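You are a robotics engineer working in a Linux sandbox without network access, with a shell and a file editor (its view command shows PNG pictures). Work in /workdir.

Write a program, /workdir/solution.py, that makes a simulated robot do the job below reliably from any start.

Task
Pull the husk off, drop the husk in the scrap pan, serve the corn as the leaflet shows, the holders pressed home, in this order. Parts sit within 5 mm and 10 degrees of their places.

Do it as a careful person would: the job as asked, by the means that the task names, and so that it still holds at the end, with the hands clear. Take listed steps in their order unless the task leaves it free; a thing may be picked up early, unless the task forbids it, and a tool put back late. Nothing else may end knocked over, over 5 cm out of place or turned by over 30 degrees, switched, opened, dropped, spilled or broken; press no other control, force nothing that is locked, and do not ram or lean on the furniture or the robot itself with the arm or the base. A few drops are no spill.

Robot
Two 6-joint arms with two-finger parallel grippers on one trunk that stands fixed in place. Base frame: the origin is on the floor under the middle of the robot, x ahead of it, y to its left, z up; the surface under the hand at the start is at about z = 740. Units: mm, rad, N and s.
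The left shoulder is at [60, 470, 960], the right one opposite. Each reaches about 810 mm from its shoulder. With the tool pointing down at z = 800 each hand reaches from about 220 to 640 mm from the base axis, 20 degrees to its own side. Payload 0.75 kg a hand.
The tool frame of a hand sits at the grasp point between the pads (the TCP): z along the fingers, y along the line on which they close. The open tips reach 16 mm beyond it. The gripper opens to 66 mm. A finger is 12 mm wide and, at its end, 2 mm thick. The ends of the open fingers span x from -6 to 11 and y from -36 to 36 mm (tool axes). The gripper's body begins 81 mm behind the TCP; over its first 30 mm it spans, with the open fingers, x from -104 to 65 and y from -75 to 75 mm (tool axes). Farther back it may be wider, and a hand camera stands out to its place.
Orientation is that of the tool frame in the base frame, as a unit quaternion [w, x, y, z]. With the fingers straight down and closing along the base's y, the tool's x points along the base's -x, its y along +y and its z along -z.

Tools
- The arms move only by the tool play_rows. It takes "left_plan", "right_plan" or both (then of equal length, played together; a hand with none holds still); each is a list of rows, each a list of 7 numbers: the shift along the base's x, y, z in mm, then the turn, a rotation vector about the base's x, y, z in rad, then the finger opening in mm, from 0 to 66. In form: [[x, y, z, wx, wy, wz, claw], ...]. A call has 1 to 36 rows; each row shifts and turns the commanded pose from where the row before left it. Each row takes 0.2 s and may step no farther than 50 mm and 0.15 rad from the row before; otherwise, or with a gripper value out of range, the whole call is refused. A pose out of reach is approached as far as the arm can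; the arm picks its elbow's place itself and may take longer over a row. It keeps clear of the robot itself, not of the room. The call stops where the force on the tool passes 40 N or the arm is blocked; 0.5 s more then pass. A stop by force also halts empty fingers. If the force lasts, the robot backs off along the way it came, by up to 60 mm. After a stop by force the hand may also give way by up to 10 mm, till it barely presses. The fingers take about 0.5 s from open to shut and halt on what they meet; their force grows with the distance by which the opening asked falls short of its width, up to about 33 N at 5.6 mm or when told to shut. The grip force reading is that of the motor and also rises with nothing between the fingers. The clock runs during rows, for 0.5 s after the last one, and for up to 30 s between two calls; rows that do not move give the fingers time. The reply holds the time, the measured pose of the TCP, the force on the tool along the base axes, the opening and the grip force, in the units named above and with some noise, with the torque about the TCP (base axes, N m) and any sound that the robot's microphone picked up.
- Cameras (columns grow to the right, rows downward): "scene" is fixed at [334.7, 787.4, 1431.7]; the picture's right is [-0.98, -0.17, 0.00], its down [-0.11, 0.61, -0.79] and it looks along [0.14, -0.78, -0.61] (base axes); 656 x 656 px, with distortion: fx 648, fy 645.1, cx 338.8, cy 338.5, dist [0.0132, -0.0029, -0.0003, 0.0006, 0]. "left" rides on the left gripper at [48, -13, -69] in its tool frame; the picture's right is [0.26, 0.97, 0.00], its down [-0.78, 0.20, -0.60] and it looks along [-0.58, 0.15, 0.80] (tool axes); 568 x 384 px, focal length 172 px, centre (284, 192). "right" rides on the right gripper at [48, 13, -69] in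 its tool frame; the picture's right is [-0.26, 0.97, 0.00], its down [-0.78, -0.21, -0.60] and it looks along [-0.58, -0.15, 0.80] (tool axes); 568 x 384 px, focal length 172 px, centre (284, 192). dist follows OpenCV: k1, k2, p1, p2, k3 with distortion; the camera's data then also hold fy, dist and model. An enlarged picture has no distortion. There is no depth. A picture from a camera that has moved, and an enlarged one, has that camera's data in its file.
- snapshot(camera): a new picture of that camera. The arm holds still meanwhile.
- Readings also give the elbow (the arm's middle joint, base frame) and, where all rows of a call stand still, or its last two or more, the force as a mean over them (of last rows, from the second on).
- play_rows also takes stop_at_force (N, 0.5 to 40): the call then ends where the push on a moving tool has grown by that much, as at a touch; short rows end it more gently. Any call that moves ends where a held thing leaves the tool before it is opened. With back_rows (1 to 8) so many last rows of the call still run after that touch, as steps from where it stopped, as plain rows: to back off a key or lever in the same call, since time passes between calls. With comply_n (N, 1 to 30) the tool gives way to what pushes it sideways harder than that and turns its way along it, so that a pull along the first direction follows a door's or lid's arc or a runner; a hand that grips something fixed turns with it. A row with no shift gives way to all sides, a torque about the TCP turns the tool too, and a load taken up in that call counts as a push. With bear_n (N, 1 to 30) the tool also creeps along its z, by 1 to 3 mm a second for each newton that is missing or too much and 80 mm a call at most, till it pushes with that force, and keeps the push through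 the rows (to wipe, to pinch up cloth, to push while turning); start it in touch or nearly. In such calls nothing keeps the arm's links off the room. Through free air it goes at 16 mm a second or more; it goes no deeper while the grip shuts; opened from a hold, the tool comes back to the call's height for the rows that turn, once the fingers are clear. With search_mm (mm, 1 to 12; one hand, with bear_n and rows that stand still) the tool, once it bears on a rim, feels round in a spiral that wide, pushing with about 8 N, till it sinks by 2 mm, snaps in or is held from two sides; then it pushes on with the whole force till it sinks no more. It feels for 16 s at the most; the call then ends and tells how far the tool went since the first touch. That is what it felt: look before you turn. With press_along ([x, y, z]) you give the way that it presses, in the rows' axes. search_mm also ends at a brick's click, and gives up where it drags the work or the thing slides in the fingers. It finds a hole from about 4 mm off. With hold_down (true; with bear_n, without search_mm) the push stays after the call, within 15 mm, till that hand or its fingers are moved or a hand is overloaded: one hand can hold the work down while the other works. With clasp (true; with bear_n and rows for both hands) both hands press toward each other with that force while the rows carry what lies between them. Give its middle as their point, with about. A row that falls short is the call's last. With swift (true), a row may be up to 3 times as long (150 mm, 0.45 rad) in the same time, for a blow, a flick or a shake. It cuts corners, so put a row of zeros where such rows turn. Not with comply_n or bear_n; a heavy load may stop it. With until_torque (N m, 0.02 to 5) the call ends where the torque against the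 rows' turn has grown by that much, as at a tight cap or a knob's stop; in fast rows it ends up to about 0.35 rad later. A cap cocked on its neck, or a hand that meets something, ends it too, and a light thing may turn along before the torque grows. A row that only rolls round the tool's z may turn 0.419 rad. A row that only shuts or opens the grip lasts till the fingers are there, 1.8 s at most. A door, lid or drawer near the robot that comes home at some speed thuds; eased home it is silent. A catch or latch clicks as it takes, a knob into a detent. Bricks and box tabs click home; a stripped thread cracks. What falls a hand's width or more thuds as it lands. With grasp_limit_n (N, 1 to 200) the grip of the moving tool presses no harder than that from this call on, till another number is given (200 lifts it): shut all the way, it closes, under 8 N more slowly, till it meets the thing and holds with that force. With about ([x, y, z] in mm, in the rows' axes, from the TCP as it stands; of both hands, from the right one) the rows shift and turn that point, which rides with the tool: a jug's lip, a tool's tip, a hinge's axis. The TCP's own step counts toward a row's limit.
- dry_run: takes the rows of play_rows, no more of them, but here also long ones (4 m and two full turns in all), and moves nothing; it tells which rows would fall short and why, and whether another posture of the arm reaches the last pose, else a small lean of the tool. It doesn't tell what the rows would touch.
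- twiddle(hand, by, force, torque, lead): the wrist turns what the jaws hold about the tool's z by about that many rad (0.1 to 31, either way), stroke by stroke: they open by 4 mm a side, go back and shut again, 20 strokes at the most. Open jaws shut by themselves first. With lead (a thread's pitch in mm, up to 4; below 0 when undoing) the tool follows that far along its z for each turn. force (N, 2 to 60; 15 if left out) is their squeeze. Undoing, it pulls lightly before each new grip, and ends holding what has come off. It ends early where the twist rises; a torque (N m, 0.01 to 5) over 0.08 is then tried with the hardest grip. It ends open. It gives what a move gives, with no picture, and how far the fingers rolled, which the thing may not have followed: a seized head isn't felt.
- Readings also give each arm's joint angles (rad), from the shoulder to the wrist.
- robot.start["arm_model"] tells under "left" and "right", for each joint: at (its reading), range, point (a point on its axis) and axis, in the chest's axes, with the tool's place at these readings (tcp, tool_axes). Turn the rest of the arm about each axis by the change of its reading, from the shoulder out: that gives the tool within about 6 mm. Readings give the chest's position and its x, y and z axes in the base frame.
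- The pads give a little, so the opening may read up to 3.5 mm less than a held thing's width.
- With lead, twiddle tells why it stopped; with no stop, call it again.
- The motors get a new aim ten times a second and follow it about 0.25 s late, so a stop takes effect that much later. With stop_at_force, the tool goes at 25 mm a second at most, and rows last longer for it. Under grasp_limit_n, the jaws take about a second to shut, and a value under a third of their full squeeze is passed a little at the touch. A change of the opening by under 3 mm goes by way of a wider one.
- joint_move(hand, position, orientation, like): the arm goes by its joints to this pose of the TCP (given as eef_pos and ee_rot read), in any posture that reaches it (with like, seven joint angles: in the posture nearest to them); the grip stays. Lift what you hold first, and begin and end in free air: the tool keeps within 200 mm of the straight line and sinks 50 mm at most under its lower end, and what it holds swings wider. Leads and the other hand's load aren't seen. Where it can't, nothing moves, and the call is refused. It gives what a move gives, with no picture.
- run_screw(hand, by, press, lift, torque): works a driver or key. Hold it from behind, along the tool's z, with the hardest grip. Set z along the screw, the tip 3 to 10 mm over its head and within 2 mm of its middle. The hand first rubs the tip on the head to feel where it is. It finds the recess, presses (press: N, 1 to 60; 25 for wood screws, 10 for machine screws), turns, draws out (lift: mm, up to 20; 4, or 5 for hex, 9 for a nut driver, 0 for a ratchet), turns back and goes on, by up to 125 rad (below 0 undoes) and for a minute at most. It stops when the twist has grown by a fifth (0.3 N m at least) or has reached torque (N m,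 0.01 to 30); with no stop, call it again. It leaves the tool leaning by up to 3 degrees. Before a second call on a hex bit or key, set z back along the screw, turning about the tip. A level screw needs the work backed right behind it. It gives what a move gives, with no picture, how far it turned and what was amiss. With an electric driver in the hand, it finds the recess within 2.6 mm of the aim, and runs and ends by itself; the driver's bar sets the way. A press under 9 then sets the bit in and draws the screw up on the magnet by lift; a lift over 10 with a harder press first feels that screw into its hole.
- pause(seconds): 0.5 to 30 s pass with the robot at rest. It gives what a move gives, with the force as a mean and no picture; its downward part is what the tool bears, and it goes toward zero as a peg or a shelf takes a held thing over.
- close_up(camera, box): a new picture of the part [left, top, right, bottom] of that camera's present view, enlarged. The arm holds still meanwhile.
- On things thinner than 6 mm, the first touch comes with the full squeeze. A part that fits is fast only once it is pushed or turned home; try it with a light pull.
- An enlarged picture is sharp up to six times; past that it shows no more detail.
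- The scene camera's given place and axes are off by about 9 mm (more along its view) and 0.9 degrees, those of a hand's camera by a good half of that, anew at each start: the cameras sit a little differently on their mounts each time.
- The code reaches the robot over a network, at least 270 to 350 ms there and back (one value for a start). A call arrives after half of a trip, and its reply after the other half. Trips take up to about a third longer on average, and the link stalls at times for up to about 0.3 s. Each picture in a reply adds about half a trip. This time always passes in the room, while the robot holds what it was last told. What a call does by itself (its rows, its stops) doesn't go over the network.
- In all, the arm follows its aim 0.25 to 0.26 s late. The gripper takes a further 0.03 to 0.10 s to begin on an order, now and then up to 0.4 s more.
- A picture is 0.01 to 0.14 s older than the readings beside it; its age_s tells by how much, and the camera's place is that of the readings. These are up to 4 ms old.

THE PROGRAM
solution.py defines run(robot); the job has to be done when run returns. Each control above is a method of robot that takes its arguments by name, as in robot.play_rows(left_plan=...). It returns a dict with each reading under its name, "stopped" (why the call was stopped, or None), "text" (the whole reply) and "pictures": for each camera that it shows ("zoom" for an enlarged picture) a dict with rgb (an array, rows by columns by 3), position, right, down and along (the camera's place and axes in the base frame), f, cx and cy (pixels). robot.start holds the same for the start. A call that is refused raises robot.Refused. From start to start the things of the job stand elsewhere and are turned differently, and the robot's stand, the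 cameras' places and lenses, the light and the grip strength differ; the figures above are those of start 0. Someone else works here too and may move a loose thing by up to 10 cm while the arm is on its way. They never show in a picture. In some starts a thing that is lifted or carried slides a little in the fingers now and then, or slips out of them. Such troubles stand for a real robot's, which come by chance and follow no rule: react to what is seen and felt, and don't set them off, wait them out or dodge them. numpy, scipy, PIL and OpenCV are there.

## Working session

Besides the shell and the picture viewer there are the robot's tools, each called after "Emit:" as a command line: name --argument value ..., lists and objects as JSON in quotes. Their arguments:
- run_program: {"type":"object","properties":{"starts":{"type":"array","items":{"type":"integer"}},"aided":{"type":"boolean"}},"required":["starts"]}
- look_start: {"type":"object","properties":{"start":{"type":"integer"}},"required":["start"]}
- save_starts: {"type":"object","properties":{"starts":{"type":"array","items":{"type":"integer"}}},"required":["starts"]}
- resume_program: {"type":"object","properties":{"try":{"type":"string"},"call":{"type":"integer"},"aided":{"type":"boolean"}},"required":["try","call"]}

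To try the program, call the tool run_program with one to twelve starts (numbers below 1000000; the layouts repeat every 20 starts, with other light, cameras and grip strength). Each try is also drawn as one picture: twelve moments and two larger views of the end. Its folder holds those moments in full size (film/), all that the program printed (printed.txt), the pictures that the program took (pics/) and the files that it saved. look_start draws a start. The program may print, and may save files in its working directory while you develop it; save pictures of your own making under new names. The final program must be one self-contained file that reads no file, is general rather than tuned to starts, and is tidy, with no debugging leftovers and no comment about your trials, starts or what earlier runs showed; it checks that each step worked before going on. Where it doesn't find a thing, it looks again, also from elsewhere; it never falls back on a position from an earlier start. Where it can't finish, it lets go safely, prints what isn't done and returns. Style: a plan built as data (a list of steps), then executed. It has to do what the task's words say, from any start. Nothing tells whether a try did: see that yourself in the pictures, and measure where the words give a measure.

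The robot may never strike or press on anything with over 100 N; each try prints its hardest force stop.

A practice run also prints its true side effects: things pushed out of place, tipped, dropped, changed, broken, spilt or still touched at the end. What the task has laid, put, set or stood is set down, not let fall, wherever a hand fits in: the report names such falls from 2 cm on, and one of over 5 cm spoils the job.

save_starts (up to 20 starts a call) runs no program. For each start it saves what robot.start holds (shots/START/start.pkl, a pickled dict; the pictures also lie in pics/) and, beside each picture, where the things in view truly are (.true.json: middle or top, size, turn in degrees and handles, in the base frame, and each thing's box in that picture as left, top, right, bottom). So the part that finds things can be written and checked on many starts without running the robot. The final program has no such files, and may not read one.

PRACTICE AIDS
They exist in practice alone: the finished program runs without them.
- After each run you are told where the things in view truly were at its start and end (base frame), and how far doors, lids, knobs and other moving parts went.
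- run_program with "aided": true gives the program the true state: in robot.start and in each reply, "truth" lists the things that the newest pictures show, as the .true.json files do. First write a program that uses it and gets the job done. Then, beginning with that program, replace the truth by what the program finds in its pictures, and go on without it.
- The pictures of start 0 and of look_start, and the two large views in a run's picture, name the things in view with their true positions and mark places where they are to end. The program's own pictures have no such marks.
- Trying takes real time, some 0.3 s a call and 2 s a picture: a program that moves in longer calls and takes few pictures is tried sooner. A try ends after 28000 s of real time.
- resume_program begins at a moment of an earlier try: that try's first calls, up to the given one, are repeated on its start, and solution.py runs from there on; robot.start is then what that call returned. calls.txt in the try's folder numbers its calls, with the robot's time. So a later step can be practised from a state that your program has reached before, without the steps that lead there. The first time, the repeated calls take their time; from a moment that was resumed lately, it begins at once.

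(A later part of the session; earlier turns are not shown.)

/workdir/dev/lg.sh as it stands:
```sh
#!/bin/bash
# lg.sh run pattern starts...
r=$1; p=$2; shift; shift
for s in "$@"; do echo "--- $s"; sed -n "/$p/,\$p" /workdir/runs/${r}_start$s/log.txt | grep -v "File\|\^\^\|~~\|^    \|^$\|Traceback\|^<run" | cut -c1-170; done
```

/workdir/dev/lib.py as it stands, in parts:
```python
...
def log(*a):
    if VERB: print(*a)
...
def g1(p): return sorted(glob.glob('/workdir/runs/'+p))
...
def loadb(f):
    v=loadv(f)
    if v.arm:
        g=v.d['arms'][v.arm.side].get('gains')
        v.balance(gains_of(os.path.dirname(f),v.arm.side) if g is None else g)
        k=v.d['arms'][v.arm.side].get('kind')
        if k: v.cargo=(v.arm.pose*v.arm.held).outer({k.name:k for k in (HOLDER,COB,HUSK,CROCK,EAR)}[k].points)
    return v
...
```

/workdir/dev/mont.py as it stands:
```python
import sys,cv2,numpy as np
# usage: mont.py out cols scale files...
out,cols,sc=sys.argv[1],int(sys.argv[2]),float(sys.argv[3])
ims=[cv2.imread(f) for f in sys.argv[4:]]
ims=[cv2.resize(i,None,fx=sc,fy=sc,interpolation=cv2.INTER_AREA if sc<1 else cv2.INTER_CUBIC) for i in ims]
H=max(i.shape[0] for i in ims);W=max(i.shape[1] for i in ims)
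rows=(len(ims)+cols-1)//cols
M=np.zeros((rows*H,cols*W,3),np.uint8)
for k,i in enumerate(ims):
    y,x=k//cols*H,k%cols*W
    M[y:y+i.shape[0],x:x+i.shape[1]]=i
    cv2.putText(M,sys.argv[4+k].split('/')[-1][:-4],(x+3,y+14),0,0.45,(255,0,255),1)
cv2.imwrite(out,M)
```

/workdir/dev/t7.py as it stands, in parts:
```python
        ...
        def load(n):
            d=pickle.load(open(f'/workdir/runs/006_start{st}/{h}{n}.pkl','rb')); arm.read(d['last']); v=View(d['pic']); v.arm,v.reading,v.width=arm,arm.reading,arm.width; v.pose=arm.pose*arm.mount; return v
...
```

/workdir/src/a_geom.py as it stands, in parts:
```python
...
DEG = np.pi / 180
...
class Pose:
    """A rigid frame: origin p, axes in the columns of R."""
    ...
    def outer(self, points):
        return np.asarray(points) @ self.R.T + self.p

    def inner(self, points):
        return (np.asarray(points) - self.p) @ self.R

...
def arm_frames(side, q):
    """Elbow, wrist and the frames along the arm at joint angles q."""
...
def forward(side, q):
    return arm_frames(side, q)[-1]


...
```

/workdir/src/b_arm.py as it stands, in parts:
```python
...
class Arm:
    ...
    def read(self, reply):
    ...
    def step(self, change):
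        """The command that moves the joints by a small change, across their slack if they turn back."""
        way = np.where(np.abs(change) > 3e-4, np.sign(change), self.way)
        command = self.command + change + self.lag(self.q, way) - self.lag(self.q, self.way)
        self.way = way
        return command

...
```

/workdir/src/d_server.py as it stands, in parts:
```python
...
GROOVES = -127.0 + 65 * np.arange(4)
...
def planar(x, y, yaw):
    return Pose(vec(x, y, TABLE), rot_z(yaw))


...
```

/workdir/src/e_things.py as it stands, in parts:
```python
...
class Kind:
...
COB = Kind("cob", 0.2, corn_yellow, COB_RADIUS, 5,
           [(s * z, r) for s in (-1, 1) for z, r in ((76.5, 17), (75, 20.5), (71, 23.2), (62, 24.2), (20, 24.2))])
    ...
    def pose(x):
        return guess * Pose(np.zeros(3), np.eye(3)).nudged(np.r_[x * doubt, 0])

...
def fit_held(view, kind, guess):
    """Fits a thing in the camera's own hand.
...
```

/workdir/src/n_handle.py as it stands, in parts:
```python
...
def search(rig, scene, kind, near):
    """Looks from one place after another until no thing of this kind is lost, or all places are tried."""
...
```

View /workdir/dev/m1.png

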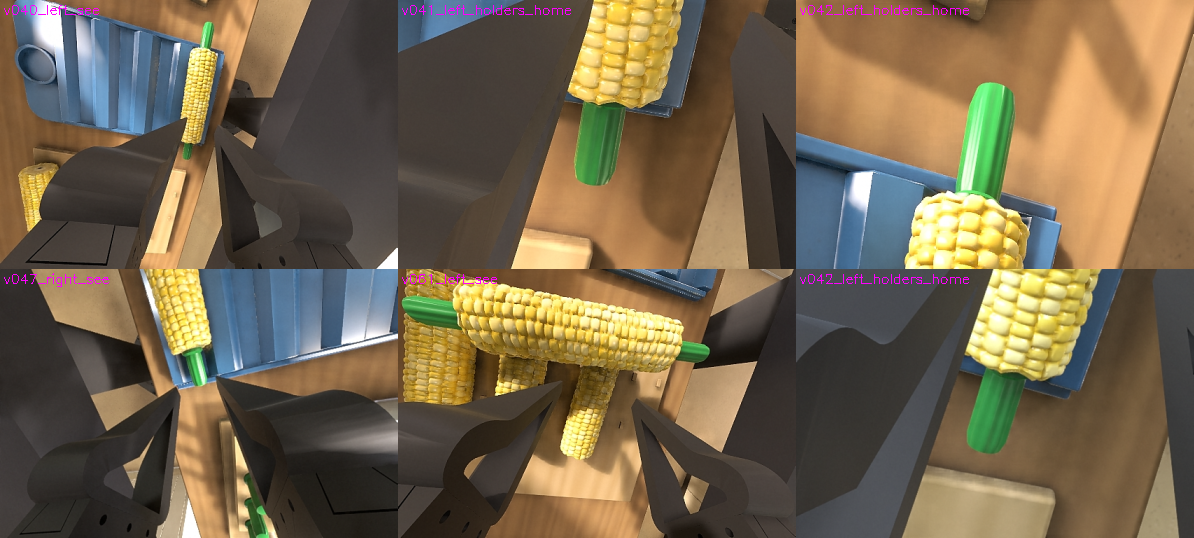

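```bash
cd /workdir; dev/lg.sh 027 "set the butter" 65 64 67| cut -c1-140;  python3 dev/mont.py dev/m1.png 3 0.8 runs/027_start62/v10{1,3}*.png $(ls runs/027_start65/v*.png | tail -4)
```

```text
--- 65
[915s #525] ===== set the butter crock in the ring
[915s #525] crock by left [0, None]
[920s #527] search crock v111 [(0.32), (0.11), (0.71), (0.31), (0.19), (0.16), (0.18), (0.06), (0.23), (0.08)]
[920s #528] confirm crock 0.74 [ 376.6 -373.8  770.4] [0. 0. 1.]
[926s #530] see crock v113 [(0.65)] [-0.9 -1.2  0.3]
[936s #536] shut right crock 42.9 [-1.5  0.1  0.8]
[936s #536] aside [ 398. -104.  758.] [0. 0. 1.]
[956s #546] hover [15.4 -2.2  3.2]
[958s #547] set down 7 [15.9 -2.4 12. ] [ -0.4 -12.6  16.5]
[975s #553] see crock v114 [(0.04), (0.64), (0.06)] [-27.8  -6.6   0.4]
[988s #556] see crock v115 [(0.7)] [2.3 0.1 0.5]
[992s #558] shut left crock 42.5 [ 1.1 -1.2  0.9]
[1004s #561] server v116 0.49 37 [-1.   0.4  0.7 -0.  -0.1 -0.1]
[1007s #563] server v117 0.59 16 [-1.6 -2.   0.  -0.  -0.  -0.4]
[1007s #564] held crock v118 0.76 [-0.2 -1.4 -1.8] 35.0
[1021s #572] hover [ 1.7  0.8 -0.4]
[1022s #573] set down 7 [0.6 0.2 8.3] [-1.1  1.1  2.7]
[1024s #575] server v119 0.85 14 [ 0.1  0.  -0.  -0.   0.  -0. ]
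[1024s #576] held crock v120 0.78 [0. 0. 0.] 35.0
[1034s #581] hover [-0.4 -0.1 -0.3]
[1035s #582] set down 7 [-0.3  0.1  8.2] [-5.   5.8  2.8]
[1037s #584] server v121 0.73 18 [ 0.6 -2.9 -0.   0.   0.  -0.3]
[1037s #585] held crock v122 0.8 [ 0. -0.  0.] 35.0
[1051s #593] hover [-0.6  1.  -1. ]
[1052s #594] set down 7 [-0.   0.6  8.5] [-5.7  5.7  2.7]
[1054s #596] server v123 0.62 13 [ 0.  0.  0. -0. -0. -0.]
[1054s #597] held crock v124 0.78 [0. 0. 0.] 35.0
[1068s #605] hover [1.1 0.1 0.3]
[1070s #606] set down 7 [ 1.3 -0.7  8.9] [-0.4  1.5  1. ]
[1072s #608] server v125 0.73 12 [-0.2 -0.   0.   0.  -0.   0. ]
[1072s #609] held crock v126 0.78 [ 0.  0. -0.] 35.0
[1081s #614] hover [ 0.1 -0.2  0.3]
[1084s #616] set down 4.5 [ 1.8 -2.1  8.3] [-3.8  3.8  1.6]
[1086s #618] server v127 0.77 15 [ 0.1  0.  -0.  -0.   0.  -0.3]
[1086s #619] held crock v128 0.79 [ 0. -0.  0.] 35.0
[1100s #627] hover [-0.6 -0.5 -1.2]
[1102s #628] set down 7 [-0.6 -0.5  8.3] [-5.1  4.2  3.2]
[1104s #630] server v129 0.77 13 [ 0.2  0.   0.1  0.  -0.   0. ]
[1104s #631] held crock v130 0.79 [-0.  0.  0.] 35.0
[1117s #639] hover [ 0.6  1.4 -1.1]
[1119s #640] set down 7 [ 1.4 -0.6  9.3] [ 1.4 -1.  -1.2]
[1122s #643] server v131 0.5 33 [-0.6  2.9  0.2  0.   0.   0.4]
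[1122s #644] see crock v132 [(0.48), (0.3), (0.27)] [-1.7  6.3  0.1]
[1122s #644] crock off [-1.   2.5  0.1]
[1122s #644] ===== take the hands clear
[1134s #646] done
--- 64
[880s #491] ===== set the butter crock in the ring
[880s #491] crock by right [0, 4]
[885s #493] search crock v107 [(0.8), (0.15), (0.18), (0.08), (0.1), (0.05), (0.06), (0.05), (0.12), (0.29)]
[885s #494] confirm crock 0.77 [ 361.9 -386.1  770.7] [-0. -0.  1.]
[898s #497] see crock v109 [(0.74)] [-1.6 -1.8  0.3]
[909s #503] shut right crock 42.7 [1.8 0.2 0.4]
[917s #506] server v110 0.61 55 [-1.1  0.7  0.9  0.  -0.   0. ]
[921s #508] server v111 0.62 20 [-2.4  0.1  0.2 -0.  -0.   0. ]
[921s #509] held crock v112 0.76 [ 0.4  0.9 -1.5] 35.0
[935s #517] hover [ 0.9  0.4 -1.3]
[936s #518] set down 7 [ 2.3  3.4 11.8] [-2.  -2.2 -0.6]
[938s #520] server v113 0.58 23 [ 1.7  0.8  1.1  0.  -0.  -0.6]
[938s #521] held crock v114 0.8 [ 0.1 -0.  -0.2] 35.0
[952s #529] hover [-0.4  0.6 -1.3]
[955s #531] set down 4.5 [1. 1. 7.] [-3.8 -3.2  1.2]
[957s #533] server v115 0.59 15 [-1.2 -0.9  0.6  0.  -0.   0.4]
[957s #534] held crock v116 0.8 [-1.4 -0.   2. ] 35.0
[965s #538] hover [-0.  -0.  -0.5]
[967s #539] set down 7 [0.3 0.3 8.9] [-1.1 -0.9  0.3]
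[969s #541] server v117 0.56 13 [-1.3 -0.8  0.5  0.  -0.   0.4]
[969s #542] held crock v118 0.78 [-0.  0.  0.] 35.0
[983s #550] hover [ 0.6  0.5 -1.8]
[986s #552] set down 4.5 [1.6 2.  8.8] [-5.2 -6.5  1.8]
[988s #554] server v119 0.58 19 [-0.7  2.   0.6  0.  -0.  -0.8]
[988s #555] held crock v120 0.81 [-0.1  0.   0.1] 35.0
[1002s #563] hover [ 0.7 -0.7 -0.9]
[1003s #564] set down 7 [0.2 0.8 8.7] [-0.1 -0.1  0.5]
[1006s #566] server v121 0.64 23 [-0.6  2.1 -0.3  0.  -0.  -0.5]
[1006s #567] held crock v122 0.81 [ 0. -0. -0.] 35.0
[1013s #571] hover [ 0.1 -0.2  0.2]
[1015s #572] set down 7 [ 0.6  0.6 10. ] [ 1.  -0.5  0.7]
[1017s #574] server v123 0.57 19 [-0.  -1.2  0.5  0.  -0.  -0. ]
[1017s #575] held crock v124 0.78 [-0.  0.  0.] 35.0
[1031s #583] hover [ 0.7 -0.5  2.4]
[1036s #586] set down 2 [2.  1.  5.3] [-5.7 -6.   0.3]
[1039s #589] server v125 0.51 33 [ 0.1 -0.1  0.3  0.  -0.   0.3]
[1039s #590] see crock v126 [(0.81)] [2.6 1.6 0.2]
[1039s #590] crock off [2.7 0.9 0.2]
[1039s #590] ===== take the hands clear
[1052s #592] done
--- 67
[799s #444] ===== set the butter crock in the ring
[799s #444] crock by left [0, None]
[804s #446] search crock v103 [(0.77), (0.15), (0.18), (0.33), (0.18), (0.05), (0.13), (0.04), (0.04), (0.05)]
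[804s #447] confirm crock 0.9 [ 354.2 -392.6  770.5] [0. 0. 1.]
[816s #450] see crock v105 [(0.66)] [ 0.3 -0.6  0.4]
[827s #456] shut right crock 42.3 [ 1.5 -0.4 -0.6]
[827s #456] aside [302. 124. 758.] [0. 0. 1.]
[857s #467] hover [-1.2 -0.9 -1.8]
[863s #471] set down -0.5 [0.9 1.4 2.3] [-2.1 -4.1  2.9]
[873s #476] see crock v106 [(0.59), (0.59), (0.12)] [2.6 0.3 0.2]
[880s #480] shut left crock 42.3 [ 0.8  0.4 -0.4]
[884s #482] server v107 0.72 56 [-0.7 -0.4  1.3  0.  -0.1  0.7]
[888s #484] server v108 0.59 40 [-0.2  0.3  1.   0.  -0.1  0.1]
[888s #485] held crock v109 0.92 [ 1.4 -0.2 -1.2] 35.0
[901s #493] hover [-0.3 -1.4 -0.6]
[903s #494] set down 7 [ 3.2 -1.7 10.2] [ 2.3 -0.6 -0.6]
[905s #496] server v110 0.6 40 [-0.2  0.2  1.1  0.  -0.1 -0. ]
[905s #497] held crock v111 0.92 [ 0.  -0.  -0.1] 35.0
[918s #505] hover [-0.3 -1.1 -1. ]
[920s #506] set down 7 [ 3.6 -1.4  9.7] [-5.   3.9  1.4]
[922s #508] server v112 0.62 39 [ 0.2  0.3  0.5  0.  -0.   0.1]
[922s #509] held crock v113 0.92 [ 0. -0. -0.] 35.0
[935s #517] hover [-1.8  0.2 -1.4]
[938s #519] set down 4.5 [ 1.3 -1.2  5.9] [0.4 0.4 0.1]
[940s #521] server v114 0.63 43 [ 0.2  0.   0.4  0.  -0.  -0.1]
[940s #522] held crock v115 0.92 [-0. -0. -0.] 35.0
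[948s #526] hover [0.1 0.1 0.5]
[951s #528] set down 4.5 [ 0.8 -0.8  6.1] [-7.1  4.3  2. ]
[953s #530] server v116 0.61 36 [ 0.1  0.3  0.4  0.  -0.   0. ]
[953s #531] held crock v117 0.92 [-0. -0. -0.] 35.0
[966s #539] hover [-0.1 -0.2 -0.3]
[968s #540] set down 7 [ 3.  -1.8 12.9] [-8.9  5.2  0.9]
[970s #542] server v118 0.63 43 [-0.  -0.1  0.5  0.  -0.   0. ]
[970s #543] held crock v119 0.92 [-0. -0. -0.] 35.0
[984s #551] hover [0.5 0.7 1.2]
[989s #555] set down -0.5 [1.3 0.7 0.9] [-8.3  5.2  1.5]
[993s #558] server v120 0.58 55 [ 0.6 -0.1  1.3  0.  -0.1  0. ]
[993s #559] see crock v121 [(0.9)] [ 1.1 -1.7  0.4]
[993s #559] crock off [ 0.8 -1.5  0.4]
[993s #559] ===== take the hands clear
[998s #560] done
```

View /workdir/dev/m1.png

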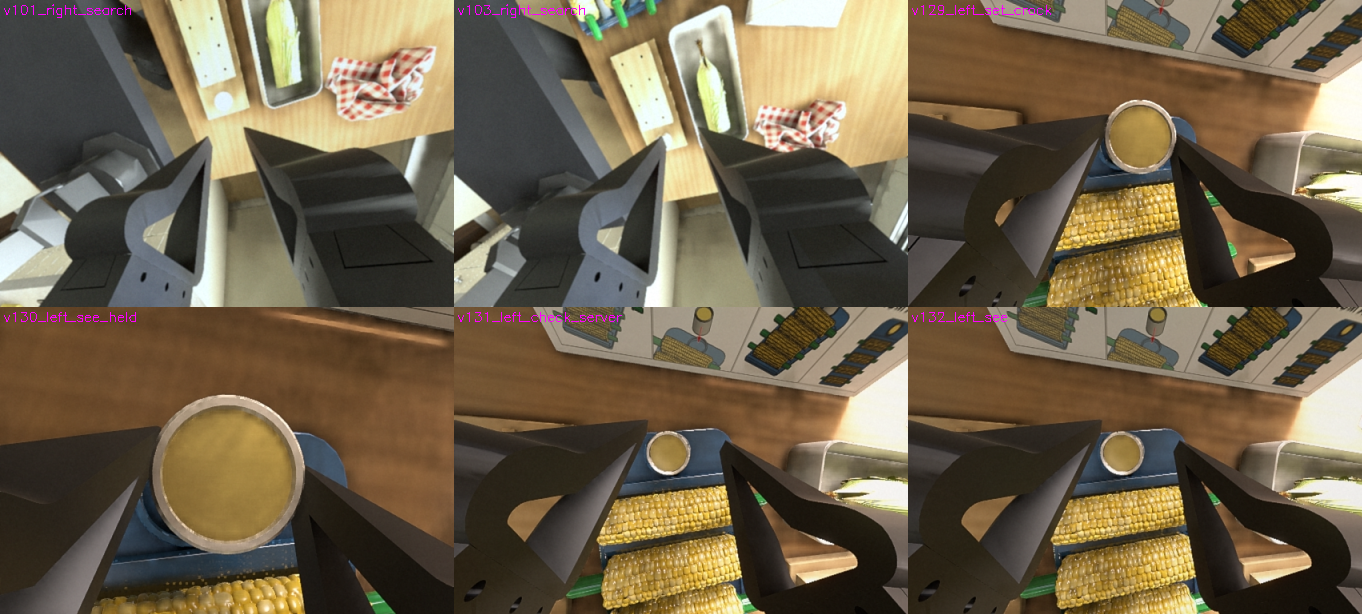

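```bash
cd /workdir/dev; cat > t65.py <<'E'
exec(open('lib.py').read())
def moves(run):
    f=open(f'/workdir/runs/{run}/moves.pkl','rb'); out=[]
    while True:
        try: out.append(pickle.load(f))
        except EOFError: return out
if __name__=='__main__':
  for run,a,b in (('027_start65',537,549),('027_start61',179,181),('027_start60',190,193)):
    for m in moves(run):
        if a<=m['call']<=b and len(m['cs']):
            s=m['side']; c=forward(s,m['cs'][-1]); r=forward(s,m['r1']); fr=arm_frames(s,m['r1'])
            print(m['call'],s,m['by'][1:],len(m['cs']),'cmd',c.p.round(),'read',r.p.round(),'q',m['r1'].round(2),'dq',(m['cs'][-1]-m['r1']).round(3),'wrist',fr[3].round(),'z',r.R[:,2].round(2),'x',r.R[:,0].round(2))
E
python3 t65.py; grep -h "body" ../runs/027_start61/log.txt | head -2 | cut -c1-300
```

```text
537 left ['go', 'park'] 11 cmd [342. 329. 961.] read [343. 330. 953.] q [ 0.34 -0.12  2.09  0.21  1.12  1.75] dq [ 0.   -0.03 -0.   -0.    0.01  0.  ] wrist [ 344.  370. 1148.] z [-0.   -0.2  -0.98] x [-0.07 -0.98  0.2 ]
538 right ['move', 'carry'] 17 cmd [ 397. -110.  802.] read [ 398. -115.  800.] q [0.66 0.52 1.92 1.1  0.41 1.58] dq [ 0.01  0.   -0.01 -0.01  0.01  0.01] wrist [ 371. -227.  963.] z [ 0.14  0.56 -0.82] x [0.26 0.77 0.58]
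539 right ['move', 'set_down'] 3 cmd [ 400. -106.  799.] read [ 404. -113.  800.] q [0.66 0.53 1.9  1.11 0.42 1.57] dq [ 0.02  0.01 -0.01  0.    0.   -0.01] wrist [ 376. -227.  962.] z [ 0.14  0.57 -0.81] x [0.26 0.77 0.59]
540 right ['set_down', 'put_aside'] 3 cmd [ 395. -106.  792.] read [ 406. -116.  794.] q [0.65 0.54 1.9  1.13 0.42 1.54] dq [ 0.03  0.01 -0.01 -0.01  0.01  0.02] wrist [ 378. -229.  956.] z [ 0.14  0.57 -0.81] x [0.26 0.77 0.58]
541 right ['set_down', 'put_aside'] 3 cmd [ 392. -104.  788.] read [ 407. -116.  794.] q [0.64 0.55 1.9  1.14 0.43 1.54] dq [ 0.04  0.01 -0.01 -0.    0.01 -0.  ] wrist [ 380. -231.  955.] z [ 0.13  0.57 -0.81] x [0.27 0.76 0.59]
542 right ['set_down', 'put_aside'] 3 cmd [ 393. -103.  785.] read [ 410. -116.  792.] q [0.64 0.56 1.89 1.16 0.43 1.51] dq [ 0.04  0.01 -0.    0.01 -0.   -0.01] wrist [ 382. -231.  953.] z [ 0.14  0.58 -0.8 ] x [0.28 0.76 0.59]
543 right ['settle', 'set_down'] 3 cmd [ 393. -101.  785.] read [ 412. -116.  791.] q [0.64 0.56 1.89 1.2  0.42 1.48] dq [ 0.05  0.01 -0.   -0.01  0.01  0.01] wrist [ 382. -232.  951.] z [ 0.15  0.58 -0.8 ] x [0.27 0.75 0.6 ]
544 right ['settle', 'set_down'] 3 cmd [ 393. -100.  785.] read [ 412. -116.  791.] q [0.64 0.56 1.89 1.2  0.42 1.48] dq [ 0.05  0.01 -0.    0.    0.01 -0.  ] wrist [ 383. -232.  950.] z [ 0.15  0.58 -0.8 ] x [0.28 0.75 0.6 ]
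545 right ['settle', 'set_down'] 3 cmd [393. -99. 785.] read [ 413. -116.  790.] q [0.64 0.56 1.89 1.22 0.41 1.46] dq [ 0.05  0.01 -0.   -0.01  0.01  0.01] wrist [ 382. -232.  949.] z [ 0.16  0.58 -0.8 ] x [0.27 0.75 0.6 ]
546 right ['settle', 'set_down'] 3 cmd [393. -99. 785.] read [ 413. -116.  790.] q [0.64 0.56 1.89 1.22 0.41 1.46] dq [ 0.05  0.01 -0.   -0.01  0.01  0.01] wrist [ 382. -232.  949.] z [ 0.16  0.58 -0.8 ] x [0.28 0.75 0.6 ]
547 right ['set_down', 'put_aside'] 3 cmd [ 393. -100.  783.] read [ 414. -116.  789.] q [0.63 0.57 1.89 1.23 0.41 1.45] dq [ 0.05  0.01 -0.   -0.01  0.01  0.01] wrist [ 382. -233.  948.] z [ 0.16  0.58 -0.8 ] x [0.28 0.75 0.6 ]
549 right ['move', 'let_go'] 5 cmd [392. -95. 839.] read [ 387. -103.  819.] q [0.68 0.48 1.9  1.01 0.48 1.68] dq [ 0.01 -0.03 -0.02 -0.01  0.01  0.03] wrist [ 370. -219.  980.] z [ 0.09  0.58 -0.81] x [0.25 0.78 0.58]
180 left ['go', 'carry'] 47 cmd [336. 170. 797.] read [335. 180. 826.] q [ 1.1   0.32  2.25 -1.38  0.62 -0.94] dq [ 0.    0.1  -0.02 -0.14 -0.03  0.17] wrist [202. 191. 975.] z [ 0.67 -0.05 -0.74] x [ 0.74 -0.08  0.67]
191 left ['go', 'carry'] 46 cmd [353. 196. 793.] read [354. 202. 792.] q [ 1.05  0.44  2.24 -1.52  0.66 -0.64] dq [ 0.01  0.   -0.01  0.   -0.    0.01] wrist [216. 197. 936.] z [ 0.69  0.02 -0.72] x [0.72 0.07 0.69]
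192 left ['move', 'set_down'] 4 cmd [351. 200. 784.] read [351. 205. 783.] q [ 1.05  0.46  2.25 -1.53  0.66 -0.63] dq [ 0.01  0.   -0.01 -0.   -0.01  0.01] wrist [214. 198. 929.] z [ 0.68  0.04 -0.73] x [0.73 0.06 0.69]
193 left ['set_down', 'put_aside'] 3 cmd [351. 201. 781.] read [351. 204. 781.] q [ 1.06  0.48  2.25 -1.55  0.66 -0.61] dq [ 0.01  0.   -0.01  0.01 -0.    0.  ] wrist [214. 198. 926.] z [ 0.69  0.03 -0.73] x [0.72 0.06 0.69]
[344s #180] TEXT left hand out of reach, approached as far as the arm can: row 9 (row 9: the arm would meet the robot's body; short by 8.0 mm and 0.0 rad)
[352s #185] TEXT left hand out of reach, approached as far as the arm can: row 3 (row 3: the arm would meet the robot's body; short by 12.0 mm and 0.0 rad)
```

```bash
cd /workdir/dev; for s in 62 64 65 67; do echo "- $s"; awk '/===== lay cob/{p=1} /===== press|===== set/{p=0} p' ../runs/027_start$s/log.txt | grep "hover\|set down\|cob off\|held cob" | sed 's/^[^]]*] //' | cut -c1-50 | awk '{printf "%s | ", $0} /cob off/{print ""}' | sed 's/held cob v[0-9]* //; s/  */ /g'; done; cat > t66.py <<'E'
exec(open('t65.py').read().rsplit('if __name__',1)[0])
rows=[]
for run in g1('02[67]_start*'):
    run=os.path.basename(run)
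    for m in moves(run):
        for q in m['cs'][::2]+m['cs'][-1:]:
            p=forward(m['side'],q).outer([-104,0,-100])
            if p[0]<235 and p[2]<900: rows.append((round(p[0]),round(p[1]),round(p[2]),run[-2:],m['call'],m['side'],m['by'][2]))
rows.sort()
seen=set()
for r in rows:
    k=(r[3],r[4])
    if k not in seen and len(seen)<22: seen.add(k); print(r)
E
python3 t66.py; grep -h "shut left holder" ../runs/027_start*/log.txt | awk '{printf "%s ", $6}'
```

```text
- 62
0.84 [-0.7 -0.5 -1. ] 60.0 | hover [ 1.1 0.2 -0.3] | set down 7 [ 0.7 -1.4 8.7] [-0.7 -0.6 -0.2] | cob off [1. 0.8] -3.10935636383919 | 
0.75 [-0.3 0.1 3.5] 121.0 | hover [-0.2 -0. -1. ] | set down 7 [ 0.2 -0.6 8.8] [-1. 0.5 -0.1] | cob off [1.2 1.6] -0.723343390707555 | 
0.83 [-0.7 0.4 -0.3] 59.0 | hover [-1.4 1.3 -1.6] | set down -0.5 [ 1.1 -1.2 2.2] [-6.7 5. 0.2] | cob off [-0.5 -0.4] -3.762008774561494 | 
0.86 [-0.3 -0.2 -1.2] 59.0 | hover [-1.2 -0. -1.6] | set down 2 [ 4.1 -2.1 8.6] [-6.2 4.7 -0.8] | cob off [-0.8 -0.9] -4.007010190231256 | 
- 64
0.92 [-1.3 0.1 -1.2] 61.0 | hover [-0.9 -0.5 -1.4] | set down -0.5 [0.4 0. 1. ] [-1.3 2.1 3.3] | cob off [-1.4 -0.3] 0.7183303862665369 | 
0.87 [-1.5 0.6 -0.9] 60.0 | hover [-0.6 0.7 -1.3] | set down -0.5 [-1. 0.7 0.9] [-2.5 3.2 3.5] | cob off [-0.3 0.6] 0.8842268165484413 | 
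0.84 [-1.2 0.1 -2.1] 60.0 | hover [-2.1 -1.2 -1. ] | set down -0.5 [ 1.1 -0.2 2.4] [-1.9 0.7 2.8] | cob off [-0.5 0.8] -0.6647316454434886 | 
0.9 [-7. 0.7 -2.7] 61.0 | hover [ 3.6 -0.2 5. ] | set down 7 [ 1.6 -0.5 10.6] [-4.1 3. -0.8] | cob off [-0.6 -0.5] -6.243797659393898 | 
0.88 [-1.6 0.3 -0. ] 59.0 | hover [-0.1 -0.3 0.3] | set down 7 [-0.2 -0.3 8.4] [-0.6 0.1 -0.9] | cob off [-1. -0.3] -1.633979049507019 | 
- 65
0.91 [-1.1 -2.2 0.3] 59.0 | hover [-1.7 0.8 -2.2] | set down -0.5 [ 2.4 -3.6 2.6] [-2.2 3.2 1.1] | cob off [ 0.1 -0.7] -5.056217832751436 | 
0.89 [ 0.1 -2. 0.7] 58.0 | hover [-0.9 -1.2 -1.5] | set down 2 [ 3.4 -3.4 5. ] [-2.1 1.6 0.2] | cob off [ 1.5 -1.7] -5.3866246721273185 | 
0.89 [-0.9 -2.1 0.2] 60.0 | hover [-1.6 0.5 -1.4] | set down -0.5 [ 0.8 -0.7 1.9] [-0.8 1.3 2.4] | cob off [2.2 1. ] -2.6114551601884557 | 
0.78 [-1.3 -0.6 0.9] 59.0 | hover [-0.9 1.1 -1.8] | set down 4.5 [ 1.2 -0.8 6.2] [ 0.2 -0.8 -0.5] | cob off [1.9 0.2] -4.012829022518709 | 
0.73 [-0.8 -0.8 0.5] 60.0 | hover [-0.1 -0.7 -0.9] | set down -0.5 [ 0.2 -0.3 1.5] [-3.9 2.6 3.1] | cob off [-1.1 -0.8] -1.4382874437397462 | 
0.78 [ 0.4 -1.5 1.7] 59.0 | hover [-3.7 0.4 -3.3] | set down 2 [ 2.9 -1.9 5.6] [-1.7 1.1 -0.2] | cob off [-1.2 -1.1] -2.9614537783681243 | 
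- 67
0.92 [-1.7 -0.6 -1.1] 62.0 | hover [-0.9 -0.6 -1.7] | set down -0.5 [ 2.2 -0.5 1.5] [0.9 1.7 2.6] | cob off [1.7 1.6] -3.70104061992523 | 
0.86 [-0.8 -0.5 -0. ] 61.0 | hover [-0.7 -0.2 0.7] | set down -0.5 [ 0.2 -1.1 1.3] [-1.2 1.1 2.9] | cob off [-0.1 2.1] -1.6844242652183752 | 
0.86 [-1.2 0.1 0.4] 61.0 | hover [ 0.7 -0.3 -0.9] | set down 7 [ 1.1 -0.6 8.5] [ 0.3 -2. -0.1] | cob off [-0. -0.5] -3.336583773609874 | 
0.9 [-0.8 -0.5 0.6] 120.0 | hover [-0.2 -0.4 -0.8] | set down 7 [ 1.1 -2.1 9. ] [ 2. -2. -1.2] | cob off [2.3 0.6] -3.4636320260578017 | 
(184, 181, 880, '63', 191, 'left', 'go')
(184, 183, 878, '63', 170, 'left', 'go')
(185, 180, 879, '63', 181, 'left', 'go')
(185, 186, 815, '63', 178, 'left', 'carry')
(186, 178, 886, '63', 173, 'left', 'holders_home')
(186, 186, 814, '63', 167, 'left', 'carry')
(186, 186, 827, '63', 188, 'left', 'carry')
(188, 178, 853, '63', 190, 'left', 'recover')
(188, 179, 852, '63', 169, 'left', 'recover')
(189, 187, 827, '63', 183, 'left', 'carry')
(189, 187, 827, '63', 193, 'left', 'carry')
(190, 176, 853, '63', 180, 'left', 'recover')
(190, 191, 822, '61', 190, 'left', 'carry')
(191, 180, 852, '63', 185, 'left', 'recover')
(191, 180, 852, '63', 195, 'left', 'recover')
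(191, 191, 826, '61', 180, 'left', 'carry')
(192, 185, 880, '63', 186, 'left', 'go')
(192, 187, 873, '61', 183, 'left', 'go')
(193, 184, 873, '61', 193, 'left', 'go')
(193, 193, 820, '61', 195, 'left', 'carry')
(193, 193, 821, '61', 185, 'left', 'carry')
(195, 182, 850, '61', 182, 'left', 'recover')
14.7 13.8 15.1 14.0 15.0 15.0 15.0 15.4 15.0 13.6 14.9 14.8 14.9 14.9 14.8 14.8 14.8 14.8 15.0 15.0 15.0 15.0 14.9 13.6 
```

```bash
cd /workdir/dev; cat > t67.py <<'E'
exec(open('lib.py').read())
import re
out=[]
for run in g1(sys.argv[1]+'_start*'):
    L=open(run+'/log.txt').read().splitlines(); step=''; sd=None
    for i,l in enumerate(L):
        if '=====' in l: step=l
        if 'lay cob' not in step: continue
        if 'held cob' in l: held=re.search(r'v\d\d\d',l).group(0); ang=float(l.split()[-1])
        if 'set down' in l: sd=np.array(re.search(r'\[([^\]]*)\] \[[^\]]*\]$',l).group(1).split(),float)
        if 'cob off' in l:
            n=re.search(r'v\d\d\d',L[i-1]).group(0); d=pickle.load(open(glob.glob(run+f'/{n}*.pkl')[0],'rb'))
            T=d['truth']; s=[t for t in T if t['name']=='corn server'][0]; S=planar(*s['centre'][:2],(s['yaw']+90)*DEG)
            k=int(step.split('cob ')[1][0])-1
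            c=min((S.inner(np.array(t['centre'])) for t in T if t['name']=='trimmed cob'),key=lambda c:np.hypot(c[0]-GROOVES[k],c[1]))
            # held: belief relative to server vs truth relative to server
            h=pickle.load(open(glob.glob(run+f'/{held}*.pkl')[0],'rb')); nx=d
            v=loadb(glob.glob(run+f'/{held}*.png')[0]); a=v.arm
            fit=fit_held(v,COB,a.pose*a.held); B=Pose(*d['server'])
            ct=min((np.array(t['centre']) for t in h['truth'] if t['name']=='trimmed cob'),key=lambda c:np.linalg.norm(c-fit.pose.p))
            e=S.inner(ct)-B.inner(fit.pose.p)
            out.append((float(l.split()[-1]),c[1],S.R[:,1]@sd,*e,ang))
            print(run[-2:],k,np.round(out[-1],1))
print(np.mean(out,0),np.std(out,0))
E
python3 t67.py '02[67]' | awk 'NR%2==0 || /^\[/'
```

```text
40 1 [ -0.4  -1.9  -1.8   0.7  -0.2  -0.2 118. ]
40 3 [-2.3 -3.3 -1.8  0.3 -0.5 -0.4 62. ]
41 1 [-4.3 -4.1 -2.5  0.2  0.2  0.7 60. ]
42 1 [-5.4 -5.9 -2.6  1.4 -2.3  1.7 60. ]
47 0 [-3.9 -4.2 -1.7  2.2 -1.   0.5 49. ]
47 2 [ -1.8  -2.   -1.4  -1.6  -0.4  -5.9 114. ]
51 0 [-1.9 -2.  -0.1  2.7 -0.1 -0.2 62. ]
51 2 [ -0.9  -1.    0.9   0.6  -1.9   1.3 119. ]
58 0 [-3.6 -3.7 -2.2  1.8  1.5 -0.2 60. ]
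58 2 [-3.6 -3.7 -0.7 -0.  -0.9 -0.5 61. ]
60 0 [ 2.6  1.4 -0.1  2.1  1.5 -1.  59. ]
61 0 [-0.7 -1.7 -0.4  1.6  0.  -1.  60. ]
62 1 [ -0.7  -1.8  -0.6   1.7  -0.5  -1.6 121. ]
62 3 [-4.  -3.4 -2.2 -0.3  1.5 -0.3 59. ]
64 0 [ 0.7 -0.9 -0.   1.8 -0.7  1.4 61. ]
64 2 [-0.7 -0.4 -0.3  0.6  1.2  0.8 60. ]
64 3 [-1.6 -1.3 -0.3 -0.4 -0.3  0.1 59. ]
65 0 [-5.4 -6.6 -3.9  1.3  0.9  0.  58. ]
65 1 [-4.  -4.4 -1.   2.1 -1.5  0.6 59. ]
65 3 [-3.  -2.9 -2.3 -0.3  1.  -0.3 59. ]
67 1 [-1.7 -2.4 -1.1  1.5 -0.6 -0.1 61. ]
67 3 [ -3.5  -4.5  -2.3  -0.8  -0.8   1.1 120. ]
69 0 [-1.  -0.9 -0.2  1.4 -0.5  1.1 59. ]
[-2.31 -2.76 -1.32  0.93  0.1   0.04 66.09] [ 1.97  1.81  1.11  1.05  1.31  1.24 18.38]
```

```bash
cd /workdir; ls; wc -l src/*; cat dev/mk.sh; cat dev/r1.py; cat dev/ed.py
```

```text
__pycache__
dev
pics
runs
shots
solution.py
src
start0
   157 src/a_geom.py
   301 src/b_arm.py
   239 src/c_view.py
   149 src/d_server.py
   259 src/e_things.py
   117 src/f_scene.py
    54 src/g_grips.py
    69 src/m_survey.py
   406 src/n_handle.py
   103 src/p_husk.py
   196 src/q_serve.py
   273 src/r_holders.py
    79 src/y_plan.py
  2402 total
#!/bin/bash
cd /workdir; cat src/[a-y]_*.py dev/dbg.py "$@" > solution.py; python3 -m py_compile solution.py && wc -l solution.py
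def run(robot):
    rig, scene, index = open_job(robot)
    failures = [0] * len(PLAN)
    while index < len(PLAN) and failures[index] < DEV_TRIES:
        name, action, *arguments = PLAN[index]
        mark(rig, scene, index); log('=====', name)
        try: trouble = attempt(action, rig, scene, *arguments)
        except Exception as e:
            log(traceback.format_exc()); say('CRASH', name, repr(e)[:150]); return
        if trouble is None:
            index += 1; continue
        say('TROUBLE', name[:24], trouble); failures[index] += 1
        index -= isinstance(trouble, Setback)
        attempt(recover, rig, scene)
    say('done' if index == len(PLAN) else 'GAVE UP')
DEV_TRIES = 4
def sub(f,a,b):
    s=open('/workdir/src/'+f).read(); assert s.count(a)==1,(f,a,s.count(a)); open('/workdir/src/'+f,'w').write(s.replace(a,b))
def fn(f,name,new):
    """replace a top-level def/class"""
    import re
    s=open('/workdir/src/'+f).read(); m=re.search(r'^(def|class) '+name+r'\b.*?(?=^\S|\Z)',s.replace('\n\n\n','\n\n\n'),re.S|re.M)
    a=m.start(); e=re.search(r'\n\n\n(?=\S)|\n*\Z',s[a:]); b=a+e.start()
    open('/workdir/src/'+f,'w').write((s[:a]+new.strip('\n')+s[b:]) if new.strip() else s[:a]+s[b:].lstrip('\n'))
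```

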